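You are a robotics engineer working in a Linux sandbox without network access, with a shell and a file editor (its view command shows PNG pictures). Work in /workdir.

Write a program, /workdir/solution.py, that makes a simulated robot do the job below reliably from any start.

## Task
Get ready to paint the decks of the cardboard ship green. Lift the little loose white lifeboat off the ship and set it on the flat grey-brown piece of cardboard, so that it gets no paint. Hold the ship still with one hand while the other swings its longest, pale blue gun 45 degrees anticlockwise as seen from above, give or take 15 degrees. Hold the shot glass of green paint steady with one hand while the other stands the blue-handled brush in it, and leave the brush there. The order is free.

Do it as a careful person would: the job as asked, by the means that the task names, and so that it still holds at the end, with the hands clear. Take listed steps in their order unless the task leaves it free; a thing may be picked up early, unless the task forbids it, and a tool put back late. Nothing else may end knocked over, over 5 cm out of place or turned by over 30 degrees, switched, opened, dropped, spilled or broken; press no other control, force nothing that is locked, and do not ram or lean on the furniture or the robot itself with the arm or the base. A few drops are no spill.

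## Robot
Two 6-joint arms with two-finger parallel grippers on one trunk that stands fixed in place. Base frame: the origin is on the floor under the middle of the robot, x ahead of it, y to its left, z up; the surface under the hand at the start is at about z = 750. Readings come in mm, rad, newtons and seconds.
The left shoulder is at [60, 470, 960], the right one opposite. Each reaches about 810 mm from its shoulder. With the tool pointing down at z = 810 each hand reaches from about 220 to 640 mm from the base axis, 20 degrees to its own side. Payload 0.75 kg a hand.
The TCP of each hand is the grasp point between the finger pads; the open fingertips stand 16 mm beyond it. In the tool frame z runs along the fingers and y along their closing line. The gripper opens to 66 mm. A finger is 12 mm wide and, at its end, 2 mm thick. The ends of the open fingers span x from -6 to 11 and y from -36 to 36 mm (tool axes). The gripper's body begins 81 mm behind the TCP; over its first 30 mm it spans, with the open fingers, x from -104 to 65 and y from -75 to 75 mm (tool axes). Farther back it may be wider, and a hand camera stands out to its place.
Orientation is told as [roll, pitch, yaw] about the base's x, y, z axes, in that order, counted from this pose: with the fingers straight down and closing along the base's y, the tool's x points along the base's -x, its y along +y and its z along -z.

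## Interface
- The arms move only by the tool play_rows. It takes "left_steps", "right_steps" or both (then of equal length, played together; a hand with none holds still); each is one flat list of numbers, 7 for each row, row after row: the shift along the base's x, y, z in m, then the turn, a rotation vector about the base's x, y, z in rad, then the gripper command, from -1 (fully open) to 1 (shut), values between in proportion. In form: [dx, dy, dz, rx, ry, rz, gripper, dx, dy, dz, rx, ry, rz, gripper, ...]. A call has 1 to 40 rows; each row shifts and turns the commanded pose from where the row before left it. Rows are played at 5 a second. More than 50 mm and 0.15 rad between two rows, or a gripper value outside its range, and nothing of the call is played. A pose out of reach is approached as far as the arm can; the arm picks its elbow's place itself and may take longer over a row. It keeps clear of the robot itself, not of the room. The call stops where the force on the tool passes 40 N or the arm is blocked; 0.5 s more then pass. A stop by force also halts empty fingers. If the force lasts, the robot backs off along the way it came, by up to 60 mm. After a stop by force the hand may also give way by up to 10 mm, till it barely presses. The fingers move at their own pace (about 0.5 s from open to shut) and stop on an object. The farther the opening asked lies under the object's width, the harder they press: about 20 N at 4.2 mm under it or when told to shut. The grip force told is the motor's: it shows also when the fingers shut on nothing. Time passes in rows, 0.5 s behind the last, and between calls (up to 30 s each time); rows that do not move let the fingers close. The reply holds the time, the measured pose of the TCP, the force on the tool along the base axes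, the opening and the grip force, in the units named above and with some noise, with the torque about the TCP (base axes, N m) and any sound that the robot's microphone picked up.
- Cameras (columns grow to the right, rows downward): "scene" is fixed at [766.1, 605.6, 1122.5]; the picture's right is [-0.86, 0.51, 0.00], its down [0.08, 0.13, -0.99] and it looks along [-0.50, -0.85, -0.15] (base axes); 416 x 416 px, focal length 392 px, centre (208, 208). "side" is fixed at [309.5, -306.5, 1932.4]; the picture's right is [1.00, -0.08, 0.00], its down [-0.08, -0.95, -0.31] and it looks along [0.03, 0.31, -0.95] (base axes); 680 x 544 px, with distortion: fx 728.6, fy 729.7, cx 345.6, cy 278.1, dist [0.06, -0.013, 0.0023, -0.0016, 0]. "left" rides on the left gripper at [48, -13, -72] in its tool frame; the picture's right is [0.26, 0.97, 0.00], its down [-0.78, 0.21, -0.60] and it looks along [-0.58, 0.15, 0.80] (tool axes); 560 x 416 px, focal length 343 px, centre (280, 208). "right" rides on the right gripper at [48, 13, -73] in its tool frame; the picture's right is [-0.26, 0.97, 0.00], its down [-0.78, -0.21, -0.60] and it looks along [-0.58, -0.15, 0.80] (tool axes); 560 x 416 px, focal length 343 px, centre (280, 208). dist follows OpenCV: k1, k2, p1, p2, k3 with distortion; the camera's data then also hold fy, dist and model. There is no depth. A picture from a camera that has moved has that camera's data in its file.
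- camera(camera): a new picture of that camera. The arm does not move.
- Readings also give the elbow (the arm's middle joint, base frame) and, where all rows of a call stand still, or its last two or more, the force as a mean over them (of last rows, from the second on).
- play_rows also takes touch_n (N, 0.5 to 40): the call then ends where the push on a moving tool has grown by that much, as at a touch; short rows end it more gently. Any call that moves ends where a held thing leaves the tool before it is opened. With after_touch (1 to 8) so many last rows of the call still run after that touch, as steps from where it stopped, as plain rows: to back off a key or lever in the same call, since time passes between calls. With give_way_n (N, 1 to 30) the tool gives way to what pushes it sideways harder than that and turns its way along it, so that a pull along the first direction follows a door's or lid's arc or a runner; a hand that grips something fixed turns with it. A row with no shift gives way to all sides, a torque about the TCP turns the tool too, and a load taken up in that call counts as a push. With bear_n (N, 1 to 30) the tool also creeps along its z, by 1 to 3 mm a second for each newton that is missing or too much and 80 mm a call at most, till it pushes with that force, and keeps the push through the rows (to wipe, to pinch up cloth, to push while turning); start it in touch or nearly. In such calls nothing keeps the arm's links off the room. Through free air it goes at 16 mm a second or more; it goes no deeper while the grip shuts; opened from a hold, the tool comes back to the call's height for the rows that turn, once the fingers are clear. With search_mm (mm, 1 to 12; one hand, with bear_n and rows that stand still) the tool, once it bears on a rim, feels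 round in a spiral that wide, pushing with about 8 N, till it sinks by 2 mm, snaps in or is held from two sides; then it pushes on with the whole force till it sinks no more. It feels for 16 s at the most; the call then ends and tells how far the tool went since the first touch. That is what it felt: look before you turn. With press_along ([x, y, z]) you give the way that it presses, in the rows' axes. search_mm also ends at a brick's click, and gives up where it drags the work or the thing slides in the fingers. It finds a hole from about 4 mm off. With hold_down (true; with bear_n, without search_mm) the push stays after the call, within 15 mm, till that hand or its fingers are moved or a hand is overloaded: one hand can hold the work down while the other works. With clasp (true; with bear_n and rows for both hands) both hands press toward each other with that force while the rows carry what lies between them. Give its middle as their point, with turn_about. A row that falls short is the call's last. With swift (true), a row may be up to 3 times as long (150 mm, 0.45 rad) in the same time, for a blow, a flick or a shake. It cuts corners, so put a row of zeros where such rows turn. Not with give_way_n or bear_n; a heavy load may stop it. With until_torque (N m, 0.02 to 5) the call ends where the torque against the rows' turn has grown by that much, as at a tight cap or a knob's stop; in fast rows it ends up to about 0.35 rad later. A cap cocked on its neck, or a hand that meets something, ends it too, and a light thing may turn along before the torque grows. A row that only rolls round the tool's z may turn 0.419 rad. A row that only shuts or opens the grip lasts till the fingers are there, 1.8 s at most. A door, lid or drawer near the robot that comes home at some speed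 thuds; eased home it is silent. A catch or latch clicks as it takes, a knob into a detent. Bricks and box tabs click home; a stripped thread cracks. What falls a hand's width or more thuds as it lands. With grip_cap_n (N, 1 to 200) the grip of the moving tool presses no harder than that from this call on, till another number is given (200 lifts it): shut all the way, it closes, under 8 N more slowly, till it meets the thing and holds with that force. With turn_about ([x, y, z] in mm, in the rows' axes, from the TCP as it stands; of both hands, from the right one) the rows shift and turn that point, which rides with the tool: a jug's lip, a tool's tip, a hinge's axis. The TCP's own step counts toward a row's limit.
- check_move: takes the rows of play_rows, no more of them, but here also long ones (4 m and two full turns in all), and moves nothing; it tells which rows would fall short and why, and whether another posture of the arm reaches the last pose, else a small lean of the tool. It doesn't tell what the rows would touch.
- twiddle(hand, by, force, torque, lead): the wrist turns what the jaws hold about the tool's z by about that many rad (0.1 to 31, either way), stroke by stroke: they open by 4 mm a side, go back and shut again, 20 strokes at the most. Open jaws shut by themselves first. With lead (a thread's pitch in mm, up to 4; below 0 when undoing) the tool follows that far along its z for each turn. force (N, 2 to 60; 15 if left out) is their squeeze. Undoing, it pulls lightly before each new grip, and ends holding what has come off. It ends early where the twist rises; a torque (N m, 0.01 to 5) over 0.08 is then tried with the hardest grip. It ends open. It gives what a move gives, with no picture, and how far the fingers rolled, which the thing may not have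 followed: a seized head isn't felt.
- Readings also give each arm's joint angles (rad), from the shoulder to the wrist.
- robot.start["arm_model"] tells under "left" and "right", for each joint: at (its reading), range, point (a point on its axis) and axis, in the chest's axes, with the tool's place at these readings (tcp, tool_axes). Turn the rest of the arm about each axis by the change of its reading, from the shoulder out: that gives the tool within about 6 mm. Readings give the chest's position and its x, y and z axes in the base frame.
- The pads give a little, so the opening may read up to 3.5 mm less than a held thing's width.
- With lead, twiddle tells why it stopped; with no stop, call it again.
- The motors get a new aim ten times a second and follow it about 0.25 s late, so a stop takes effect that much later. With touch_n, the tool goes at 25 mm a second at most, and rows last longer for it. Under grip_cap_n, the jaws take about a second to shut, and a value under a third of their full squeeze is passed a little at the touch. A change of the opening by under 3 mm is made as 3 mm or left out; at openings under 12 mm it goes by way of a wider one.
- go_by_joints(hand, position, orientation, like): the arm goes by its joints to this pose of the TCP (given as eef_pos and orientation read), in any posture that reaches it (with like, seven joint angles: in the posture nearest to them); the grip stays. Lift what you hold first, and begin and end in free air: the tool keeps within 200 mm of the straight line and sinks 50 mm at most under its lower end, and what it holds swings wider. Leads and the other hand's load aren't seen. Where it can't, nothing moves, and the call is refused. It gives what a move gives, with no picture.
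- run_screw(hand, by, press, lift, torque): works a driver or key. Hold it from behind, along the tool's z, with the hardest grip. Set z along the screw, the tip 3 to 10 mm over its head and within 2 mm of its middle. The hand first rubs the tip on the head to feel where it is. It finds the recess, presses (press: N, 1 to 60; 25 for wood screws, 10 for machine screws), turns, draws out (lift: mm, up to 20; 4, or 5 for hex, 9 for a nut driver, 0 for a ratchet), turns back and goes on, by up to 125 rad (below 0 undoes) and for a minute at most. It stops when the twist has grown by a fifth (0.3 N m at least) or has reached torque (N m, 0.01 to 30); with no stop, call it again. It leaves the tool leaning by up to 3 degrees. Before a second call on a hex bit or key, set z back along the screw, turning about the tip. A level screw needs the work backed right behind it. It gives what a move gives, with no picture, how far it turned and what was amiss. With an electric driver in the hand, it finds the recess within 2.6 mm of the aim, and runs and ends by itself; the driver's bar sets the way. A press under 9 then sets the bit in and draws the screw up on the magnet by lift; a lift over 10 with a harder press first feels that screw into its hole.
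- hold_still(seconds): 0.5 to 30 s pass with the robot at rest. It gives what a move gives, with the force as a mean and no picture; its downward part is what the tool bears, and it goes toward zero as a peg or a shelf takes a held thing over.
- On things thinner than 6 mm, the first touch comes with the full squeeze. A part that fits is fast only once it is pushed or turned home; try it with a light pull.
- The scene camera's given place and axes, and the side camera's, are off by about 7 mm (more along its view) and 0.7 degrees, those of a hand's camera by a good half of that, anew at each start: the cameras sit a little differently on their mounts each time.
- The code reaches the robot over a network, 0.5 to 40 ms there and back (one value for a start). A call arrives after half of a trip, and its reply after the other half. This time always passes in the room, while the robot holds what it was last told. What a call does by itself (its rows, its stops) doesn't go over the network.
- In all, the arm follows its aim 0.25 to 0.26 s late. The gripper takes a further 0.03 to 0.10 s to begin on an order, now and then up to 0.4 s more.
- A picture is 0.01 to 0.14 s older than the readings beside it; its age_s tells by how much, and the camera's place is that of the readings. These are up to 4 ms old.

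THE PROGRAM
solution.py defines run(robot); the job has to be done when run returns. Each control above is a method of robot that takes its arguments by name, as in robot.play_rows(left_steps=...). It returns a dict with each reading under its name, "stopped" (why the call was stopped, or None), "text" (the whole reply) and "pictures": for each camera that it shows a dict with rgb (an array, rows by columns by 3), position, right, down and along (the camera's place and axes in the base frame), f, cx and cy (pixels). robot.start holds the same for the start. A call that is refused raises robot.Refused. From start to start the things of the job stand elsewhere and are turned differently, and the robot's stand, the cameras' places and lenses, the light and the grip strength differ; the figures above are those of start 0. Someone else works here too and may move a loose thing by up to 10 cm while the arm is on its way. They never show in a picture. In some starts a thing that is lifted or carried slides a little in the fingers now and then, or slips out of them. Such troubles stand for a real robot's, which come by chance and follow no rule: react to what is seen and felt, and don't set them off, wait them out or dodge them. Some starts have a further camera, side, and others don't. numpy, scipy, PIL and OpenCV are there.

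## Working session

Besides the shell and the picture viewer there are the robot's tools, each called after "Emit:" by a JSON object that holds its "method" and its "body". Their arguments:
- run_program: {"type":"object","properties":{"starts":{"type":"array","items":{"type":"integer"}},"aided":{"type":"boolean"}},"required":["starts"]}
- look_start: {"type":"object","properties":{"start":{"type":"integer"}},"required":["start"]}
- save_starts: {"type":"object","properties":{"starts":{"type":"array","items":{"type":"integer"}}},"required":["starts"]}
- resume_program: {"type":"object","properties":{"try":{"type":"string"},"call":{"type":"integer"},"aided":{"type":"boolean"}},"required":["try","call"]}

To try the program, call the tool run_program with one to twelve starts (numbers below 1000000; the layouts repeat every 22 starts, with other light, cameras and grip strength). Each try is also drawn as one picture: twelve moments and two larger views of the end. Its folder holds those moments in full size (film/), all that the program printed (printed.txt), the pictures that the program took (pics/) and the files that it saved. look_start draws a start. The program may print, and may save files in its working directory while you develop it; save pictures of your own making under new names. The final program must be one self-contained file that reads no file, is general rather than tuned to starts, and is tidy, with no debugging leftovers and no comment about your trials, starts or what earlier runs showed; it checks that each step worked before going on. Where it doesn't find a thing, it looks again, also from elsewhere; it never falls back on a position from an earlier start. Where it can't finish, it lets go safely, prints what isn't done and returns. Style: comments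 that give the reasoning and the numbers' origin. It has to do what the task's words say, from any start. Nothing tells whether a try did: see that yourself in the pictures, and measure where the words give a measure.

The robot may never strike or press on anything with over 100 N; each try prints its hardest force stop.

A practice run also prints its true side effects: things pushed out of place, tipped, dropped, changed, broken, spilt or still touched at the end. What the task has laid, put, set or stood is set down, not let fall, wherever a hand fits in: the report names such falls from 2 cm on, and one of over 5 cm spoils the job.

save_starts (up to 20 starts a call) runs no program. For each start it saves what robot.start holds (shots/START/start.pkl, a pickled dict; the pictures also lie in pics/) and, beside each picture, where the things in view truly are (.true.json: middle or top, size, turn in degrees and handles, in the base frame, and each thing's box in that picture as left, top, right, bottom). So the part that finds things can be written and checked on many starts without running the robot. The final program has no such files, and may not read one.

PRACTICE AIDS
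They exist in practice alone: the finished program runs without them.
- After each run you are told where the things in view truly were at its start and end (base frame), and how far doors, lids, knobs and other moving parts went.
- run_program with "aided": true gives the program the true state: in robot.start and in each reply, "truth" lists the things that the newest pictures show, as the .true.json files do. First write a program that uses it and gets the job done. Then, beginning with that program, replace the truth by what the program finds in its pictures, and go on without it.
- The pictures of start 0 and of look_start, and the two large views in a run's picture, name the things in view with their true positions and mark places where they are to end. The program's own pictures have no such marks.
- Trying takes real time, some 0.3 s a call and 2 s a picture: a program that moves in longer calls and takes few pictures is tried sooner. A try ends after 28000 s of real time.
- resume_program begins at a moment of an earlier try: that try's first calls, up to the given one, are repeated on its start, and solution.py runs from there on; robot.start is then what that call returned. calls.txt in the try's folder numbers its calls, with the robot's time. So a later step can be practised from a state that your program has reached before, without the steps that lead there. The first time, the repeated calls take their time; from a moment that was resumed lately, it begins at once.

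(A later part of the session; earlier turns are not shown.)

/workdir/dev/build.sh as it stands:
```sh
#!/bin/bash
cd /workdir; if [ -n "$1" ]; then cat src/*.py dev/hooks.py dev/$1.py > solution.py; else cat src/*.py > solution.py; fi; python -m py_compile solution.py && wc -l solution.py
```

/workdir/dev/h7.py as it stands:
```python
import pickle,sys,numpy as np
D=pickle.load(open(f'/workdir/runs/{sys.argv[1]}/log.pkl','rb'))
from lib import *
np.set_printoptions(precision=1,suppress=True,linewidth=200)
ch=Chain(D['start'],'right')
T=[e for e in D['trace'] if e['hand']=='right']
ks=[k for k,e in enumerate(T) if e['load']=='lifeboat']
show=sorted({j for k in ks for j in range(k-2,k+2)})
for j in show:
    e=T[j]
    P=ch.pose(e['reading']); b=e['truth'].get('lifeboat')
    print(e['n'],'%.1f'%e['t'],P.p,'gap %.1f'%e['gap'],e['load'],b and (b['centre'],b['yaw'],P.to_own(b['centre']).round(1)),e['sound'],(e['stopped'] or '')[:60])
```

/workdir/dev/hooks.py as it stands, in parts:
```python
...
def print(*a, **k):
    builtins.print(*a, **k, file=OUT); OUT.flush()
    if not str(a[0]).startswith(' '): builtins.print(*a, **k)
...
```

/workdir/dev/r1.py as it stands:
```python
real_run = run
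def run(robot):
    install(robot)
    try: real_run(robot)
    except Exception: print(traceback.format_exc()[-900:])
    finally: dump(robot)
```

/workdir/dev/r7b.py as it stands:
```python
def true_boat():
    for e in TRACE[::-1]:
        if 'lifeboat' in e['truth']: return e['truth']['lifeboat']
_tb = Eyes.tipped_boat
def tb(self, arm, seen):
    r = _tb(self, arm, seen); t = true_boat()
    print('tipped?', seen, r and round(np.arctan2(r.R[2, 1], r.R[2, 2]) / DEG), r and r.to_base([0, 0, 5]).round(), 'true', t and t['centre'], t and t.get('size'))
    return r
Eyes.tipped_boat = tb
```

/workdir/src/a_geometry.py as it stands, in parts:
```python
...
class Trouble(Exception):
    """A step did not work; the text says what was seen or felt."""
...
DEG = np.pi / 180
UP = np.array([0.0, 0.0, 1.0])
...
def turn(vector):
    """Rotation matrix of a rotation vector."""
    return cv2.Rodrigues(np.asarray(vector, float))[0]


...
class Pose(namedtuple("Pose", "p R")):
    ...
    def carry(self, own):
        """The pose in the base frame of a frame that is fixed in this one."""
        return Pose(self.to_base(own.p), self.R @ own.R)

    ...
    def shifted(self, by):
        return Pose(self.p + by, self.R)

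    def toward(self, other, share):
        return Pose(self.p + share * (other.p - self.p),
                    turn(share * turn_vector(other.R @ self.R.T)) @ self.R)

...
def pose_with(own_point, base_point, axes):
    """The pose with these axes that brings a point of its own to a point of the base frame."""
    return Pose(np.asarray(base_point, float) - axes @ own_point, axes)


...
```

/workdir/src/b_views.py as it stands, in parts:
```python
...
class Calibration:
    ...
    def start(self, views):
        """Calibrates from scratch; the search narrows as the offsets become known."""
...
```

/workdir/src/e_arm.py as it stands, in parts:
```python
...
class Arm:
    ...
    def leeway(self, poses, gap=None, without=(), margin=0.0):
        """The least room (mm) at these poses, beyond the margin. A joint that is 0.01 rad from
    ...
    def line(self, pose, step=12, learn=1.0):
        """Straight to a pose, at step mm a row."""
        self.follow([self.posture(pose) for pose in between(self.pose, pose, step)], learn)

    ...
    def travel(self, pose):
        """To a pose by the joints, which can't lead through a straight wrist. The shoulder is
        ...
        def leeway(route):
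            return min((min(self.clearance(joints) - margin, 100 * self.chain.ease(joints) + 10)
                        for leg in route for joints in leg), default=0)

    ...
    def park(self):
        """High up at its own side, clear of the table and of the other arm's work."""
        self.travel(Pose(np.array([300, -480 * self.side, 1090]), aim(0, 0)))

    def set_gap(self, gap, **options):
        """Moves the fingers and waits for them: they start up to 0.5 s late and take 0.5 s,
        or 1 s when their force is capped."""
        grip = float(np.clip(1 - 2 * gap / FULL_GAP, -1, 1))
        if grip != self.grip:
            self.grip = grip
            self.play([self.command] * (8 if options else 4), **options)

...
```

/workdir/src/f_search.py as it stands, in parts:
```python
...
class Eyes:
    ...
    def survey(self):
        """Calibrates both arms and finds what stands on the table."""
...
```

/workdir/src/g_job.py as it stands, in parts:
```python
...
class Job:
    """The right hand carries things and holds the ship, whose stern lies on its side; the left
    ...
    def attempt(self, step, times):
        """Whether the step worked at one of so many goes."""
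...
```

Emit:
{"method": "run_program", "body": {"starts": [134,134,137], "aided": true}}

```text
start 134: the program ran to its end; ended at 330 s after 213 calls; force stops 0; side effects: none; picture: runs/033_start134/film.png
truly, at the start (base frame, mm): lifeboat middle [570.0, -118.0, 806.0], turned -90.0 degrees; cardboard test panel middle [256.0, 12.0, 751.0], turned 101.0 degrees; cardboard ship middle [585.0, 34.0, 843.0], turned -96.0 degrees; gun turret middle [593.0, 121.0, 849.0], turned to 0.0 degrees (shut 0.0, open 70.0); shot glass of paint middle [391.0, 107.0, 775.0], turned 154.0 degrees; flat paint brush middle [327.0, -146.0, 754.0], turned 3.0 degrees; red flag middle [584.0, 12.0, 938.0], turned -96.0 degrees
truly, at the end (base frame, mm): lifeboat middle [249.0, 13.0, 757.0], turned -55.0 degrees; cardboard test panel middle [256.0, 12.0, 751.0], turned 101.0 degrees; cardboard ship middle [585.0, 34.0, 843.0], turned -96.0 degrees; gun turret middle [583.0, 117.0, 849.0], turned to 43.4 degrees (shut 0.0, open 70.0); shot glass of paint middle [393.0, 107.0, 775.0], turned 155.0 degrees; flat paint brush middle [340.0, 101.0, 868.0], turned 8.0 degrees; round paint brush middle [465.0, -496.0, 753.0], turned 88.0 degrees; red paint pot cap middle [560.0, -515.0, 798.0], turned -90.0 degrees; empty shot glass middle [540.0, -425.0, 775.0], turned -90.0 degrees; red paint pot middle [560.0, -515.0, 775.0], turned -90.0 degrees; sponge middle [505.0, -325.0, 766.0]
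truly, parts that move: gun turret turns from 0 (shut) to 70 (open) degrees: 0 at the start, -0.4 to 43.5 on the way, 43.4 at the end; dryer switch slides from 0 (shut) to 22 (open) mm: -0 at the start, -0 to -0 on the way, -0 at the end; lamp arm turns from 0 (shut) to 35 (open) degrees: 0 at the start, 0 to 0 on the way, 0 at the end
All steps are done and checked.

start 137: the program ran to its end; ended at 325 s after 208 calls; force stops 0; side effects: none; picture: runs/033_start137/film.png
truly, at the start (base frame, mm): lifeboat middle [520.0, -118.0, 806.0], turned -90.0 degrees; cardboard test panel middle [270.0, -147.0, 751.0], turned -169.0 degrees; cardboard ship middle [535.0, 34.0, 843.0], turned -96.0 degrees; gun turret middle [543.0, 121.0, 849.0], turned to 0.0 degrees (shut 0.0, open 70.0); shot glass of paint middle [336.0, 113.0, 775.0], turned -11.0 degrees; flat paint brush middle [409.0, -113.0, 754.0], turned 83.0 degrees; red flag middle [534.0, 12.0, 938.0], turned -96.0 degrees; sponge middle [455.0, -325.0, 766.0]
truly, at the end (base frame, mm): lifeboat middle [269.0, -145.0, 757.0], turned -70.0 degrees; cardboard test panel middle [270.0, -147.0, 751.0], turned -169.0 degrees; cardboard ship middle [535.0, 34.0, 843.0], turned -96.0 degrees; gun turret middle [532.0, 118.0, 849.0], turned to 43.6 degrees (shut 0.0, open 70.0); shot glass of paint middle [338.0, 112.0, 775.0], turned -11.0 degrees; flat paint brush middle [285.0, 103.0, 868.0], turned 8.0 degrees; round paint brush middle [415.0, -496.0, 753.0], turned 88.0 degrees; red paint pot cap middle [510.0, -515.0, 798.0], turned -90.0 degrees; empty shot glass middle [490.0, -425.0, 775.0], turned -90.0 degrees; red paint pot middle [510.0, -515.0, 775.0], turned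 -90.0 degrees; sponge middle [455.0, -325.0, 766.0]; lamp arm middle [634.0, 418.0, 1353.0], turned to 0.0 degrees (shut 0.0, open 35.0); grey paint pot cap middle [620.0, -500.0, 798.0], turned -90.0 degrees; rinse jar middle [590.0, -360.0, 792.0], turned -90.0 degrees
truly, parts that move: gun turret turns from 0 (shut) to 70 (open) degrees: 0 at the start, 0 to 43.6 on the way, 43.6 at the end; lamp arm turns from 0 (shut) to 35 (open) degrees: 0 at the start, 0 to 0 on the way, 0 at the end
All steps are done and checked.
```

```bash
cd /workdir/dev; cat > r8b.py <<'EOF'
import random
_cl = Job.carry_low
def cl(self, end):
    Job.carry_low = _cl
    arm = self.right; start = arm.pose
    for _ in range(400):
        mid = start.toward(end, random.uniform(0.3, 1.05)); boat = mid.carry(arm.held)
        spin = turn(random.choice([-1, 1]) * random.uniform(48, 62) * DEG * boat.R[:, 0])
        at = np.array([*boat.p[:2] + [random.uniform(-15, 15), random.uniform(-15, 15)], self.eyes.calibration.table + random.uniform(25, 55)])
        pose = pose_with(arm.held.p, at, spin @ mid.R)
        if arm.leeway([pose, pose.shifted(60 * UP)], margin=6) > 0: break
    else: print('no drop'); return _cl(self, end)
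    arm.travel(pose.shifted(60 * UP)); arm.line(pose)
    print('Drop at', at.round())
    arm.set_gap(34); arm.set_gap(0)
    raise Trouble('simulated slip')
Job.carry_low = cl
def work(self):
    self.eyes.survey()
    ok = self.attempt(self.move_lifeboat, 8)
    self.right.park()
    return [] if ok else ['boat']
Job.work = work
EOF
cat r1.py r7b.py r8b.py > r8.py; cd ..; dev/build.sh r8
```

```text
1982 solution.py
```

Emit:
{"method": "run_program", "body": {"starts": [138,139,140,141,142,143,144,145,146,147], "aided": true}}

```text
start 138: the program ran to its end; ended at 286 s after 179 calls; force stops 0; side effects: none; picture: runs/034_start138/film.png
truly, at the start (base frame, mm): lifeboat middle [520.0, -168.0, 806.0], turned -90.0 degrees; cardboard test panel middle [233.0, -1.0, 751.0], turned -168.0 degrees; cardboard ship middle [535.0, -16.0, 843.0], turned -96.0 degrees; gun turret middle [543.0, 71.0, 849.0], turned to 0.0 degrees (shut 0.0, open 70.0); shot glass of paint middle [357.0, 138.0, 775.0], turned -162.0 degrees; flat paint brush middle [409.0, -163.0, 754.0], turned 83.0 degrees; dryer switch middle [515.0, -766.0, 800.0], slid to -0.0 (shut 0.0, open 22.0); red paint pot cap middle [510.0, -565.0, 798.0], turned -90.0 degrees; round paint brush middle [415.0, -546.0, 753.0], turned 88.0 degrees; red paint pot middle [510.0, -565.0, 775.0], turned -90.0 degrees; hair dryer middle [536.0, -723.0, 778.0], turned -90.0 degrees; empty shot glass middle [490.0, -475.0, 775.0], turned -90.0 degrees; grey paint pot cap middle [620.0, -550.0, 798.0], turned -90.0 degrees; grey paint pot middle [620.0, -550.0, 775.0], turned -90.0 degrees
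truly, at the end (base frame, mm): lifeboat middle [239.0, 4.0, 757.0], turned -92.0 degrees; cardboard test panel middle [232.0, 1.0, 751.0], turned -168.0 degrees; cardboard ship middle [535.0, -16.0, 843.0], turned -96.0 degrees; gun turret middle [543.0, 71.0, 849.0], turned to -0.1 degrees (shut 0.0, open 70.0); shot glass of paint middle [357.0, 138.0, 775.0], turned -162.0 degrees; flat paint brush middle [409.0, -163.0, 754.0], turned 83.0 degrees; round paint brush middle [415.0, -546.0, 753.0], turned 88.0 degrees; red paint pot cap middle [510.0, -565.0, 798.0], turned -90.0 degrees; empty shot glass middle [490.0, -475.0, 775.0], turned -90.0 degrees; sponge middle [455.0, -375.0, 766.0]; red paint pot middle [510.0, -565.0, 775.0], turned -90.0 degrees; rinse jar middle [590.0, -410.0, 792.0], turned -90.0 degrees; grey paint pot cap middle [620.0, -550.0, 798.0], turned -90.0 degrees
truly, parts that move: gun turret turns from 0 (shut) to 70 (open) degrees: 0 at the start, -0.1 to 0 on the way, -0.1 at the end; dryer switch slides from 0 (shut) to 22 (open) mm: -0 at the start, -0 to -0 on the way, -0 at the end
Drop at [271. -45. 803.]
Trouble: simulated slip
Trouble: the right hand can't reach [320. -39. 839.]
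Trouble: the right hand can't reach [320. -39. 839.]
tipped? True -72 [269. -48. 756.] true [267.0, -46.0, 758.0] [46.0, 16.0, 10.0]
tipped? True None None true [239.0, 4.0, 757.0] [46.0, 16.0, 10.0]
All steps are done and checked.

start 139: the program ran to its end; ended at 229 s after 148 calls; force stops 0; side effects: none; picture: runs/034_start139/film.png
truly, at the start (base frame, mm): lifeboat middle [520.0, -168.0, 806.0], turned -90.0 degrees; cardboard test panel middle [229.0, -161.0, 751.0], turned 0.0 degrees; cardboard ship middle [535.0, -16.0, 843.0], turned -96.0 degrees; gun turret middle [543.0, 71.0, 849.0], turned to 0.0 degrees (shut 0.0, open 70.0); shot glass of paint middle [330.0, -27.0, 775.0], turned 86.0 degrees; flat paint brush middle [342.0, -274.0, 754.0], turned -3.0 degrees; red flag middle [534.0, -38.0, 938.0], turned -96.0 degrees; sponge middle [455.0, -375.0, 766.0]
truly, at the end (base frame, mm): lifeboat middle [228.0, -159.0, 757.0], turned -47.0 degrees; cardboard test panel middle [229.0, -161.0, 751.0], turned 0.0 degrees; cardboard ship middle [535.0, -16.0, 843.0], turned -96.0 degrees; gun turret middle [543.0, 71.0, 849.0], turned to 0.0 degrees (shut 0.0, open 70.0); shot glass of paint middle [330.0, -27.0, 775.0], turned 86.0 degrees; flat paint brush middle [342.0, -274.0, 754.0], turned -3.0 degrees; round paint brush middle [415.0, -546.0, 753.0], turned 88.0 degrees; red paint pot cap middle [510.0, -565.0, 798.0], turned -90.0 degrees; empty shot glass middle [490.0, -475.0, 775.0], turned -90.0 degrees; sponge middle [455.0, -375.0, 766.0]; red paint pot middle [510.0, -565.0, 775.0], turned -90.0 degrees; rinse jar middle [590.0, -410.0, 792.0], turned -90.0 degrees; grey paint pot cap middle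 [620.0, -550.0, 798.0], turned -90.0 degrees; lamp arm middle [634.0, 368.0, 1353.0], turned to 0.0 degrees (shut 0.0, open 35.0)
truly, parts that move: gun turret turns from 0 (shut) to 70 (open) degrees: 0 at the start, 0 to 0 on the way, 0 at the end; lamp arm turns from 0 (shut) to 35 (open) degrees: 0 at the start, 0 to 0 on the way, 0 at the end
Drop at [ 287. -158.  778.]
Trouble: simulated slip
tipped? True None None true [290.0, -152.0, 757.0] [46.0, 16.0, 10.0]
tipped? True None None true [228.0, -159.0, 757.0] [46.0, 16.0, 10.0]
All steps are done and checked.

start 140: the program ran to its end; ended at 421 s after 248 calls; force stops 0; side effects: none; picture: runs/034_start140/film.png
truly, at the start (base frame, mm): lifeboat middle [570.0, -168.0, 806.0], turned -90.0 degrees; cardboard test panel middle [280.0, -97.0, 751.0], turned -38.0 degrees; cardboard ship middle [585.0, -16.0, 843.0], turned -96.0 degrees; gun turret middle [593.0, 71.0, 849.0], turned to 0.0 degrees (shut 0.0, open 70.0); shot glass of paint middle [402.0, 108.0, 775.0], turned 14.0 degrees; flat paint brush middle [425.0, -130.0, 754.0], turned -95.0 degrees; red flag middle [584.0, -38.0, 938.0], turned -96.0 degrees; sponge middle [505.0, -375.0, 766.0]
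truly, at the end (base frame, mm): lifeboat middle [279.0, -96.0, 757.0], turned -89.0 degrees; cardboard test panel middle [280.0, -97.0, 751.0], turned -38.0 degrees; cardboard ship middle [585.0, -16.0, 843.0], turned -95.0 degrees; gun turret middle [593.0, 71.0, 849.0], turned to 0.0 degrees (shut 0.0, open 70.0); shot glass of paint middle [402.0, 108.0, 775.0], turned 14.0 degrees; flat paint brush middle [425.0, -130.0, 754.0], turned -95.0 degrees; round paint brush middle [465.0, -546.0, 753.0], turned 88.0 degrees; sponge middle [505.0, -375.0, 766.0]; red paint pot cap middle [560.0, -565.0, 798.0], turned -90.0 degrees; empty shot glass middle [540.0, -475.0, 775.0], turned -90.0 degrees; red paint pot middle [560.0, -565.0, 775.0], turned -90.0 degrees
truly, parts that move: gun turret turns from 0 (shut) to 70 (open) degrees: 0 at the start, 0 to 0 on the way, 0 at the end; lamp arm turns from 0 (shut) to 35 (open) degrees: 0 at the start, 0 to 0 on the way, 0 at the end
Drop at [ 326. -122.  788.]
Trouble: simulated slip
Trouble: the right hand can't reach [ 384. -121.  821.]
Trouble: the right hand can't reach [ 384. -122.  821.]
tipped? True -72 [ 323. -123.  759.] true [323.0, -120.0, 759.0] [46.0, 16.0, 10.0]
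Trouble: the lifeboat is never where it was seen before
tipped? True -72 [ 323. -123.  759.] true [323.0, -120.0, 759.0] [46.0, 16.0, 10.0]
tipped? True None None true [279.0, -96.0, 757.0] [46.0, 16.0, 10.0]
All steps are done and checked.

start 141: the program ran to its end; ended at 682 s after 322 calls; force stops 0; side effects: none; picture: runs/034_start141/film.png
truly, at the start (base frame, mm): lifeboat middle [570.0, -118.0, 806.0], turned -90.0 degrees; cardboard test panel middle [228.0, 25.0, 751.0], turned 53.0 degrees; cardboard ship middle [585.0, 34.0, 843.0], turned -96.0 degrees; gun turret middle [593.0, 121.0, 849.0], turned to 0.0 degrees (shut 0.0, open 70.0); shot glass of paint middle [369.0, 161.0, 775.0], turned 179.0 degrees; flat paint brush middle [408.0, -10.0, 754.0], turned 80.0 degrees; red flag middle [584.0, 12.0, 938.0], turned -96.0 degrees
truly, at the end (base frame, mm): lifeboat middle [232.0, 26.0, 757.0], turned 25.0 degrees; cardboard test panel middle [228.0, 25.0, 751.0], turned 53.0 degrees; cardboard ship middle [585.0, 34.0, 843.0], turned -96.0 degrees; gun turret middle [593.0, 121.0, 849.0], turned to -0.0 degrees (shut 0.0, open 70.0); shot glass of paint middle [369.0, 161.0, 775.0], turned 179.0 degrees; flat paint brush middle [410.0, -8.0, 754.0], turned 80.0 degrees; round paint brush middle [465.0, -496.0, 753.0], turned 88.0 degrees; red paint pot cap middle [560.0, -515.0, 798.0], turned -90.0 degrees; empty shot glass middle [540.0, -425.0, 775.0], turned -90.0 degrees; sponge middle [505.0, -325.0, 766.0]; red paint pot middle [560.0, -515.0, 775.0], turned -90.0 degrees
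truly, parts that move: gun turret turns from 0 (shut) to 70 (open) degrees: 0 at the start, 0 to 0 on the way, -0 at the end; lamp arm turns from 0 (shut) to 35 (open) degrees: 0 at the start, 0 to 0 on the way, 0 at the end
Drop at [372. -24. 797.]
Trouble: simulated slip
Trouble: the lifeboat is not to be seen
tipped? False 72 [377. -31. 756.] true [376.0, -25.0, 756.0] [46.0, 16.0, 10.0]
Trouble: the lifeboat is not to be seen
tipped? False 72 [260.  45. 758.] true [258.0, 50.0, 759.0] [46.0, 16.0, 10.0]
tipped? True None None true [232.0, 26.0, 757.0] [46.0, 16.0, 10.0]
All steps are done and checked.

start 142: the program ran to its end; ended at 1380 s after 656 calls; force stops 0; side effects: lifeboat was dropped, not set down; picture: runs/034_start142/film.png
truly, at the start (base frame, mm): lifeboat middle [570.0, -168.0, 806.0], turned -90.0 degrees; cardboard test panel middle [296.0, -85.0, 751.0], turned -31.0 degrees; cardboard ship middle [585.0, -16.0, 843.0], turned -96.0 degrees; gun turret middle [593.0, 71.0, 849.0], turned to 0.0 degrees (shut 0.0, open 70.0); shot glass of paint middle [436.0, 150.0, 775.0], turned -173.0 degrees; flat paint brush middle [459.0, -163.0, 754.0], turned 83.0 degrees; red flag middle [584.0, -38.0, 938.0], turned -96.0 degrees
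truly, at the end (base frame, mm): lifeboat middle [184.0, 71.0, 755.0], turned 51.0 degrees; cardboard test panel middle [296.0, -85.0, 751.0], turned -31.0 degrees; cardboard ship middle [585.0, -16.0, 843.0], turned -96.0 degrees; gun turret middle [593.0, 71.0, 849.0], turned to 0.0 degrees (shut 0.0, open 70.0); shot glass of paint middle [436.0, 150.0, 775.0], turned -173.0 degrees; flat paint brush middle [459.0, -163.0, 754.0], turned 83.0 degrees; round paint brush middle [465.0, -546.0, 753.0], turned 88.0 degrees; red paint pot cap middle [560.0, -565.0, 798.0], turned -90.0 degrees; sponge middle [505.0, -375.0, 766.0]; empty shot glass middle [540.0, -475.0, 775.0], turned -90.0 degrees; red paint pot middle [560.0, -565.0, 775.0], turned -90.0 degrees
truly, parts that move: gun turret turns from 0 (shut) to 70 (open) degrees: 0 at the start, 0 to 0 on the way, 0 at the end; lamp arm turns from 0 (shut) to 35 (open) degrees: 0 at the start, 0 to 0 on the way, 0 at the end
Drop at [319. -98. 802.]
Trouble: simulated slip
Trouble: the right hand can't reach [373. -99. 836.]
Trouble: the right hand can't reach [373. -99. 835.]
tipped? True -72 [ 316. -100.  759.] true [318.0, -104.0, 759.0] [46.0, 16.0, 10.0]
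Trouble: the right arm was stopped: stopped in row 4 (right hand): the held thing left the tool; the commanded pose is now the measured one
Trouble: the lifeboat is not to be seen
tipped? False 180 [307. -72. 758.] true [310.0, -76.0, 757.0] [46.0, 16.0, 10.0]
Trouble: the right arm was stopped: stopped in row 7 (right hand): the held thing left the tool; the commanded pose is now the measured one
Trouble: the lifeboat is not to be seen
tipped? False None None true [184.0, 71.0, 755.0] [46.0, 16.0, 10.0]
Trouble: the lifeboat is lost
Trouble: the lifeboat is not to be seen
tipped? False None None true [184.0, 71.0, 755.0] [46.0, 16.0, 10.0]
Trouble: the lifeboat is lost
Trouble: the lifeboat is not to be seen
tipped? False None None true [184.0, 71.0, 755.0] [46.0, 16.0, 10.0]
Trouble: the lifeboat is lost
Trouble: the lifeboat is not to be seen
tipped? False None None true [184.0, 71.0, 755.0] [46.0, 16.0, 10.0]
Trouble: the lifeboat is lost
Trouble: the lifeboat is not to be seen
tipped? False None None true [184.0, 71.0, 755.0] [46.0, 16.0, 10.0]
Trouble: the lifeboat is lost
Not done: boat.

start 143: the program ran to its end; ended at 225 s after 144 calls; force stops 0; side effects: none; picture: runs/034_start143/film.png
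truly, at the start (base frame, mm): lifeboat middle [520.0, -168.0, 806.0], turned -90.0 degrees; cardboard test panel middle [264.0, -170.0, 751.0], turned 32.0 degrees; cardboard ship middle [535.0, -16.0, 843.0], turned -96.0 degrees; gun turret middle [543.0, 71.0, 849.0], turned to 0.0 degrees (shut 0.0, open 70.0); shot glass of paint middle [370.0, 14.0, 775.0], turned -143.0 degrees; flat paint brush middle [410.0, -163.0, 754.0], turned 83.0 degrees; red flag middle [534.0, -38.0, 938.0], turned -96.0 degrees
truly, at the end (base frame, mm): lifeboat middle [260.0, -168.0, 757.0], turned -68.0 degrees; cardboard test panel middle [264.0, -170.0, 751.0], turned 32.0 degrees; cardboard ship middle [535.0, -16.0, 843.0], turned -95.0 degrees; gun turret middle [543.0, 71.0, 849.0], turned to 0.0 degrees (shut 0.0, open 70.0); shot glass of paint middle [370.0, 14.0, 775.0], turned -143.0 degrees; flat paint brush middle [410.0, -163.0, 754.0], turned 83.0 degrees; round paint brush middle [415.0, -546.0, 753.0], turned 88.0 degrees; red paint pot cap middle [510.0, -565.0, 798.0], turned -90.0 degrees; empty shot glass middle [490.0, -475.0, 775.0], turned -90.0 degrees; sponge middle [455.0, -375.0, 766.0]; red paint pot middle [510.0, -565.0, 775.0], turned -90.0 degrees; rinse jar middle [590.0, -410.0, 792.0], turned -90.0 degrees; grey paint pot cap middle [620.0, -550.0, 798.0], turned -90.0 degrees; lamp arm middle [634.0, 369.0, 1353.0], turned to 0.0 degrees (shut 0.0, open 35.0)
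truly, parts that move: gun turret turns from 0 (shut) to 70 (open) degrees: 0 at the start, 0 to 0 on the way, 0 at the end; lamp arm turns from 0 (shut) to 35 (open) degrees: 0 at the start, 0 to 0 on the way, 0 at the end
Trouble: the right arm was stopped: out of reach
Trouble: the right arm was stopped: out of reach
tipped? True None None true [260.0, -168.0, 757.0] [46.0, 16.0, 10.0]
All steps are done and checked.

start 144: the program ran to its end; ended at 543 s after 306 calls; force stops 0; side effects: none; picture: runs/034_start144/film.png
truly, at the start (base frame, mm): lifeboat middle [570.0, -118.0, 806.0], turned -90.0 degrees; cardboard test panel middle [269.0, -11.0, 751.0], turned -137.0 degrees; cardboard ship middle [585.0, 34.0, 843.0], turned -96.0 degrees; gun turret middle [593.0, 121.0, 849.0], turned to 0.0 degrees (shut 0.0, open 70.0); shot glass of paint middle [447.0, 119.0, 775.0], turned -80.0 degrees; flat paint brush middle [397.0, -104.0, 754.0], turned 85.0 degrees; dryer switch middle [565.0, -716.0, 800.0], slid to -0.0 (shut 0.0, open 22.0); red paint pot cap middle [560.0, -515.0, 798.0], turned -90.0 degrees; round paint brush middle [465.0, -496.0, 753.0], turned 88.0 degrees; hair dryer middle [586.0, -673.0, 778.0], turned -90.0 degrees; red paint pot middle [560.0, -515.0, 775.0], turned -90.0 degrees; empty shot glass middle [540.0, -425.0, 775.0], turned -90.0 degrees
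truly, at the end (base frame, mm): lifeboat middle [269.0, -7.0, 757.0], turned -64.0 degrees; cardboard test panel middle [269.0, -11.0, 751.0], turned -137.0 degrees; cardboard ship middle [584.0, 33.0, 843.0], turned -96.0 degrees; gun turret middle [594.0, 120.0, 849.0], turned to -0.8 degrees (shut 0.0, open 70.0); shot glass of paint middle [447.0, 119.0, 775.0], turned -80.0 degrees; flat paint brush middle [397.0, -100.0, 754.0], turned 82.0 degrees; round paint brush middle [465.0, -496.0, 753.0], turned 88.0 degrees; red paint pot cap middle [560.0, -515.0, 798.0], turned -90.0 degrees; empty shot glass middle [540.0, -425.0, 775.0], turned -90.0 degrees; sponge middle [505.0, -325.0, 766.0]; red paint pot middle [560.0, -515.0, 775.0], turned -90.0 degrees
truly, parts that move: gun turret turns from 0 (shut) to 70 (open) degrees: 0 at the start, -0.8 to 0 on the way, -0.8 at the end; dryer switch slides from 0 (shut) to 22 (open) mm: -0 at the start, -0 to -0 on the way, -0 at the end; lamp arm turns from 0 (shut) to 35 (open) degrees: 0 at the start, 0 to 0 on the way, 0 at the end
Drop at [455. -80. 800.]
Trouble: simulated slip
Trouble: the lifeboat is not to be seen
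Trouble: the lifeboat is not to be seen
tipped? False 180 [472. -78. 755.] true [471.0, -73.0, 755.0] [46.0, 16.0, 10.0]
Trouble: the right arm was stopped: stopped in row 6 (right hand): the held thing left the tool; the commanded pose is now the measured one
tipped? True None None true [384.0, -63.0, 755.0] [46.0, 16.0, 10.0]
tipped? True None None true [269.0, -7.0, 757.0] [46.0, 16.0, 10.0]
All steps are done and checked.

start 145: the program ran to its end; ended at 240 s after 155 calls; force stops 0; side effects: none; picture: runs/034_start145/film.png
truly, at the start (base frame, mm): lifeboat middle [520.0, -168.0, 806.0], turned -90.0 degrees; cardboard test panel middle [243.0, 45.0, 751.0], turned 110.0 degrees; cardboard ship middle [535.0, -16.0, 843.0], turned -96.0 degrees; gun turret middle [543.0, 71.0, 849.0], turned to 0.0 degrees (shut 0.0, open 70.0); shot glass of paint middle [362.0, 30.0, 775.0], turned -172.0 degrees; flat paint brush middle [388.0, -180.0, 754.0], turned 102.0 degrees; red flag middle [534.0, -38.0, 938.0], turned -96.0 degrees; dryer switch middle [515.0, -766.0, 800.0], slid to -0.0 (shut 0.0, open 22.0); red paint pot cap middle [510.0, -565.0, 798.0], turned -90.0 degrees; round paint brush middle [415.0, -546.0, 753.0], turned 88.0 degrees; hair dryer middle [536.0, -723.0, 778.0], turned -90.0 degrees; red paint pot middle [510.0, -565.0, 775.0], turned -90.0 degrees; empty shot glass middle [490.0, -475.0, 775.0], turned -90.0 degrees; grey paint pot cap middle [620.0, -550.0, 798.0], turned -90.0 degrees; glue gun trigger middle [521.0, -990.0, 764.0], slid to -0.0 (shut 0.0, open 11.0)
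truly, at the end (base frame, mm): lifeboat middle [237.0, 51.0, 757.0], turned -53.0 degrees; cardboard test panel middle [243.0, 44.0, 751.0], turned 110.0 degrees; cardboard ship middle [535.0, -16.0, 843.0], turned -95.0 degrees; gun turret middle [543.0, 71.0, 849.0], turned to 0.1 degrees (shut 0.0, open 70.0); shot glass of paint middle [362.0, 30.0, 775.0], turned -172.0 degrees; flat paint brush middle [388.0, -180.0, 754.0], turned 103.0 degrees; round paint brush middle [415.0, -546.0, 753.0], turned 88.0 degrees; red paint pot cap middle [510.0, -565.0, 798.0], turned -90.0 degrees; empty shot glass middle [490.0, -475.0, 775.0], turned -90.0 degrees; sponge middle [455.0, -375.0, 766.0]; red paint pot middle [510.0, -565.0, 775.0], turned -90.0 degrees; rinse jar middle [590.0, -410.0, 792.0], turned -90.0 degrees; grey paint pot cap middle [620.0, -550.0, 798.0], turned -90.0 degrees
truly, parts that move: gun turret turns from 0 (shut) to 70 (open) degrees: 0 at the start, 0 to 0.1 on the way, 0.1 at the end; dryer switch slides from 0 (shut) to 22 (open) mm: -0 at the start, -0 to -0 on the way, -0 at the end; glue gun trigger slides from 0 (shut) to 11 (open) mm: -0 at the start, -0 to -0 on the way, -0 at the end
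Drop at [389. -56. 778.]
Trouble: simulated slip
tipped? True None None true [384.0, -59.0, 755.0] [46.0, 16.0, 10.0]
tipped? True None None true [237.0, 51.0, 757.0] [46.0, 16.0, 10.0]
All steps are done and checked.

start 146: the program ran to its end; ended at 281 s after 174 calls; force stops 0; side effects: none; picture: runs/034_start146/film.png
truly, at the start (base frame, mm): lifeboat middle [520.0, -168.0, 806.0], turned -90.0 degrees; cardboard test panel middle [292.0, -221.0, 751.0], turned 12.0 degrees; cardboard ship middle [535.0, -16.0, 843.0], turned -96.0 degrees; gun turret middle [543.0, 71.0, 849.0], turned to 0.0 degrees (shut 0.0, open 70.0); shot glass of paint middle [401.0, 63.0, 775.0], turned -28.0 degrees; flat paint brush middle [410.0, -163.0, 754.0], turned 83.0 degrees; red flag middle [534.0, -38.0, 938.0], turned -96.0 degrees; sponge middle [455.0, -375.0, 766.0]
truly, at the end (base frame, mm): lifeboat middle [289.0, -209.0, 757.0], turned -27.0 degrees; cardboard test panel middle [288.0, -215.0, 751.0], turned 12.0 degrees; cardboard ship middle [535.0, -16.0, 843.0], turned -96.0 degrees; gun turret middle [543.0, 71.0, 849.0], turned to -0.3 degrees (shut 0.0, open 70.0); shot glass of paint middle [401.0, 63.0, 775.0], turned -28.0 degrees; flat paint brush middle [410.0, -163.0, 754.0], turned 83.0 degrees; round paint brush middle [415.0, -546.0, 753.0], turned 88.0 degrees; red paint pot cap middle [510.0, -565.0, 798.0], turned -90.0 degrees; empty shot glass middle [490.0, -475.0, 775.0], turned -90.0 degrees; sponge middle [455.0, -375.0, 766.0]; red paint pot middle [510.0, -565.0, 775.0], turned -90.0 degrees; rinse jar middle [590.0, -410.0, 792.0], turned -90.0 degrees; grey paint pot cap middle [620.0,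 -550.0, 798.0], turned -90.0 degrees; lamp arm middle [634.0, 369.0, 1353.0], turned to 0.0 degrees (shut 0.0, open 35.0)
truly, parts that move: gun turret turns from 0 (shut) to 70 (open) degrees: 0 at the start, -0.3 to 0 on the way, -0.3 at the end; lamp arm turns from 0 (shut) to 35 (open) degrees: 0 at the start, 0 to 0 on the way, 0 at the end
Drop at [ 331. -227.  801.]
Trouble: simulated slip
tipped? True -72 [ 328. -230.  758.] true [330.0, -228.0, 759.0] [46.0, 16.0, 10.0]
tipped? True None None true [289.0, -209.0, 757.0] [46.0, 16.0, 10.0]
All steps are done and checked.

start 147: the program ran to its end; ended at 224 s after 143 calls; force stops 0; side effects: none; picture: runs/034_start147/film.png
truly, at the start (base frame, mm): lifeboat middle [570.0, -118.0, 806.0], turned -90.0 degrees; cardboard test panel middle [273.0, -124.0, 751.0], turned -81.0 degrees; cardboard ship middle [585.0, 34.0, 843.0], turned -96.0 degrees; gun turret middle [593.0, 121.0, 849.0], turned to 0.0 degrees (shut 0.0, open 70.0); shot glass of paint middle [375.0, 48.0, 775.0], turned 33.0 degrees; flat paint brush middle [463.0, -129.0, 754.0], turned 91.0 degrees; red flag middle [584.0, 12.0, 938.0], turned -96.0 degrees
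truly, at the end (base frame, mm): lifeboat middle [269.0, -121.0, 757.0], turned -59.0 degrees; cardboard test panel middle [273.0, -124.0, 751.0], turned -81.0 degrees; cardboard ship middle [585.0, 34.0, 843.0], turned -96.0 degrees; gun turret middle [593.0, 121.0, 849.0], turned to 0.0 degrees (shut 0.0, open 70.0); shot glass of paint middle [375.0, 48.0, 775.0], turned 33.0 degrees; flat paint brush middle [463.0, -129.0, 754.0], turned 91.0 degrees; round paint brush middle [465.0, -496.0, 753.0], turned 88.0 degrees; red paint pot cap middle [560.0, -515.0, 798.0], turned -90.0 degrees; empty shot glass middle [540.0, -425.0, 775.0], turned -90.0 degrees; red paint pot middle [560.0, -515.0, 775.0], turned -90.0 degrees; sponge middle [505.0, -325.0, 766.0]
truly, parts that move: gun turret turns from 0 (shut) to 70 (open) degrees: 0 at the start, 0 to 0 on the way, 0 at the end; lamp arm turns from 0 (shut) to 35 (open) degrees: 0 at the start, 0 to 0 on the way, 0 at the end; dryer switch slides from 0 (shut) to 22 (open) mm: -0 at the start, -0 to -0 on the way, -0 at the end
Drop at [ 352. -117.  785.]
Trouble: simulated slip
Trouble: the right hand can't reach [ 406. -121.  820.]
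Trouble: the right hand can't reach [ 406. -122.  820.]
tipped? True None None true [339.0, -125.0, 755.0] [46.0, 16.0, 10.0]
tipped? True None None true [269.0, -121.0, 757.0] [46.0, 16.0, 10.0]
All steps are done and checked.
```

```bash
cd /workdir/dev; for r in 034_start142 034_start144 034_start141; do echo $r; python -W ignore h7.py $r | awk '/gap 4[0-9]|gap 3[0-9]|stopped/' | cut -c1-175; done; grep -v "approach\|NONE\|ship" ../runs/034_start140/dev.txt | cut -c1-150
```

```text
034_start142
14 121.4 [334.9 -99.3 807.5] gap 34.1 lifeboat ([318.0, -104.0, 759.0], -65.0, array([ 12.5, -30.7,  39.5])) [] 
25 236.2 [ 315.1 -103.2  771.5] gap 44.7 None ([318.0, -103.0, 759.0], -66.0, array([ 1.4, -1. , 12.7])) [] 
25 237.9 [ 315.6 -101.7  788.2] gap 44.7 lifeboat ([318.0, -102.0, 776.0], -66.0, array([ 2. , -1.3, 12.2])) [] 
25 239.8 [334.5 -90.9 814.3] gap 44.7 lifeboat ([330.0, -92.0, 803.0], -79.0, array([ 3.7,  0.6, 11.6])) [] 
25 241.7 [326.3 -73.  850. ] gap 20.9 lifeboat ([310.0, -76.0, 757.0], 167.0, array([-17.9,   0.3,  92.8])) [] stopped in row 4 (right hand): the held thing left the tool;
44 477.1 [313.8 -67.2 767.2] gap 42.9 None ([309.0, -76.0, 757.0], 167.0, array([ 6. ,  2.8, 12.6])) [] 
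44 478.9 [313.3 -68.1 780.9] gap 42.7 lifeboat ([309.0, -77.0, 771.0], 167.0, array([ 6. ,  2.3, 12.4])) [] 
44 480.0 [321.2 -53.4 829.4] gap 42.7 lifeboat ([318.0, -62.0, 818.0], 167.0, array([ 6.3,  1.6, 13.1])) [] 
44 481.9 [230.2 -29.3 824. ] gap 42.7 lifeboat ([224.0, -30.0, 815.0], -171.0, array([ 2.2,  1.6, 10.6])) [] 
44 483.9 [206.6  -0.1 854.9] gap 42.5 lifeboat ([203.0, 6.0, 848.0], -160.0, array([ 0.2, -1.6,  9.8])) [] 
44 486.1 [250.6 -19.9 863. ] gap 19.6 lifeboat ([184.0, 71.0, 755.0], 51.0, array([ 48.7,  38.9, 143.1])) [] stopped in row 7 (right hand): the held thing left the tool;
034_start144
15 139.1 [431.6 -84.4 808.1] gap 34.0 lifeboat ([471.0, -73.0, 755.0], -77.0, array([20.7, 21.7, 60. ])) [] 
45 433.8 [461.3 -72.1 769.3] gap 42.3 None ([471.0, -72.0, 755.0], -77.0, array([ 4.5,  2.4, 16.5])) [] 
45 435.7 [460.9 -72.8 782.6] gap 42.3 lifeboat ([471.0, -73.0, 768.0], -77.0, array([ 5. ,  2.7, 16.8])) [] 
45 438.5 [363.6 -41.2 813.8] gap 21.9 lifeboat ([384.0, -63.0, 755.0], -78.0, array([35.7, 26.5, 48.7])) [] stopped in row 6 (right hand): the held thing left the tool;
034_start141
14 128.9 [357.5 -40.  804.4] gap 34.0 lifeboat ([376.0, -25.0, 756.0], -51.0, array([11.6, 28.8, 44.1])) [] 
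33 352.3 [372.6 -24.4 772.7] gap 44.8 None ([375.0, -24.0, 757.0], -52.0, array([-3. ,  1.8, 15.5])) [] 
33 354.1 [371.4 -25.5 783.4] gap 44.8 lifeboat ([374.0, -25.0, 767.0], -52.0, array([-2.8,  1.8, 16.3])) [] 
33 356.2 [345.9  -9.8 791.1] gap 44.8 lifeboat ([345.0, -6.0, 775.0], -105.0, array([-2.2,  2.2, 16.3])) [] 
33 358.6 [318.4   5.  797.1] gap 44.8 lifeboat ([317.0, 12.0, 781.0], -161.0, array([-0.3,  1.9, 17.5])) [] 
33 360.7 [299.3  19.9 809.7] gap 44.8 lifeboat ([299.0, 28.0, 794.0], 158.0, array([ 0.8, -0.4, 17.6])) [] 
33 363.4 [285.5  31.9 821.8] gap 44.8 lifeboat ([285.0, 39.0, 805.0], 109.0, array([ 0.8, -3.9, 17.8])) [] 
33 366.1 [275.3  44.2 836.9] gap 44.8 lifeboat ([273.0, 51.0, 819.0], 52.0, array([-2.4, -5.8, 18.2])) [] 
33 368.9 [269.6  54.8 852.5] gap 44.8 lifeboat ([265.0, 62.0, 835.0], 9.0, array([-6.7, -4.5, 17.7])) [] 
33 370.2 [260.6  40.5 797.5] gap 44.8 lifeboat ([255.0, 46.0, 780.0], 9.0, array([-6.8, -4.6, 17.3])) [] 
33 371.5 [261.4  39.2 787.2] gap 44.8 lifeboat ([256.0, 44.0, 770.0], 9.0, array([-7.1, -4.5, 16.7])) [] 
33 372.6 [263.   39.8 781.9] gap 44.8 lifeboat ([257.0, 45.0, 765.0], 9.0, array([-6.6, -5.1, 16.7])) [] 
33 373.6 [263.1  40.9 778.4] gap 44.8 lifeboat ([257.0, 46.0, 761.0], 9.0, array([-7. , -5.2, 17. ])) [] 
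33 374.5 [264.   41.4 776.3] gap 44.8 lifeboat ([258.0, 47.0, 759.0], 10.0, array([-6.5, -5.1, 17.3])) [] 
52 629.2 [254.5  59.8 772.6] gap 44.8 None ([260.0, 50.0, 759.0], 9.0, array([ 9.5, -4.5, 14.2])) [] 
52 630.9 [254.7  60.3 786.8] gap 44.8 lifeboat ([260.0, 51.0, 773.0], 9.0, array([ 8.9, -4.4, 14.4])) [] 
52 632.3 [258.   73.3 841.2] gap 44.8 lifeboat ([263.0, 65.0, 827.0], 9.0, array([ 9. , -3.6, 14.2])) [] 
52 634.2 [215.5  75.1 857.9] gap 44.8 lifeboat ([215.0, 70.0, 838.0], 31.0, array([12.6, -0.8, 16.2])) [] 
52 636.0 [214.3  69.9 886.2] gap 44.8 lifeboat ([209.0, 70.0, 866.0], 35.0, array([12.9,  3.4, 16.1])) [] 
52 637.7 [253.7  40.2 901.8] gap 44.8 lifeboat ([248.0, 46.0, 884.0], 25.0, array([ 9.9,  6.2, 15.7])) [] 
52 639.2 [239.1  24.  800.9] gap 44.8 lifeboat ([232.0, 27.0, 783.0], 25.0, array([10.5,  5.6, 15.4])) [] 
52 640.5 [236.4  21.6 787.1] gap 44.8 lifeboat ([229.0, 24.0, 770.0], 25.0, array([10.1,  5.9, 14.7])) [] 
52 641.7 [237.4  23.4 783.2] gap 44.8 lifeboat ([230.0, 26.0, 766.0], 25.0, array([10. ,  5.8, 14.9])) [] 
52 642.6 [239.2  25.1 779.7] gap 44.8 lifeboat ([232.0, 28.0, 762.0], 26.0, array([10.2,  5.6, 15.4])) [] 
52 643.5 [239.   25.3 776.3] gap 44.8 lifeboat ([231.0, 28.0, 759.0], 25.0, array([ 9.9,  6.4, 15.2])) [] 
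 12:lifeboat f0.76 f0.54 f0.59 [ 570. -172.  801.]
 13:lifeboat f0.91 f0.81 f0.67 d[28.   4.5] 1
 14:lifeboat f0.87 f0.77 f0.65 d[0.5 0.3] 0
 hold lifeboat 15.2
Drop at [ 326. -122.  788.]
Trouble: simulated slip
Trouble: the right hand can't reach [ 384. -121.  821.]
Trouble: the right hand can't reach [ 384. -122.  821.]
 21:lifeboat f0.58 f0.40 f0.35 s0.98 f0.56 f0.60 f0.70 d[-6.7 -2.1] 113
tipped? True -72 [ 323. -123.  759.] true [323.0, -120.0, 759.0] [46.0, 16.0, 10.0]
 25:lifeboat f0.40 f0.55 f0.66 f0.35 f0.55 f0.71 d[-0.5 -0.3] 0
 26:lifeboat f0.57 f0.74 d[0.8 0.3] 0
 27:lifeboat f0.54 f0.69 d[-1.  -0.3] 0
 28:lifeboat f0.58 f0.71 d[1.  0.4] 0
 29:lifeboat f0.53 f0.72 d[-0.5 -0.4] 0
Trouble: the lifeboat is never where it was seen before
 31:lifeboat f0.55 f0.44 f0.34 s0.99 f0.49 f0.58 f0.75 d[-8.9 -3.4] 114
tipped? True -72 [ 323. -123.  759.] true [323.0, -120.0, 759.0] [46.0, 16.0, 10.0]
 35:lifeboat f0.43 f0.53 f0.68 f0.33 f0.54 f0.69 d[-0.7 -0. ] 0
 36:lifeboat f0.59 f0.51 d[0.2 0.3] -178
 hold lifeboat's ends 44.8
 hold lifeboat's ends 44.8
 37:lifeboat f0.85 f0.86 f0.68 d[0.8 1.4] 91
tipped? True None None true [279.0, -96.0, 757.0] [46.0, 16.0, 10.0]
 40:panel f0.67 f0.43 f0.41 f0.36 s0.87 s0.86 d[-2.1  0.9] 0
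All steps are done and checked.
```

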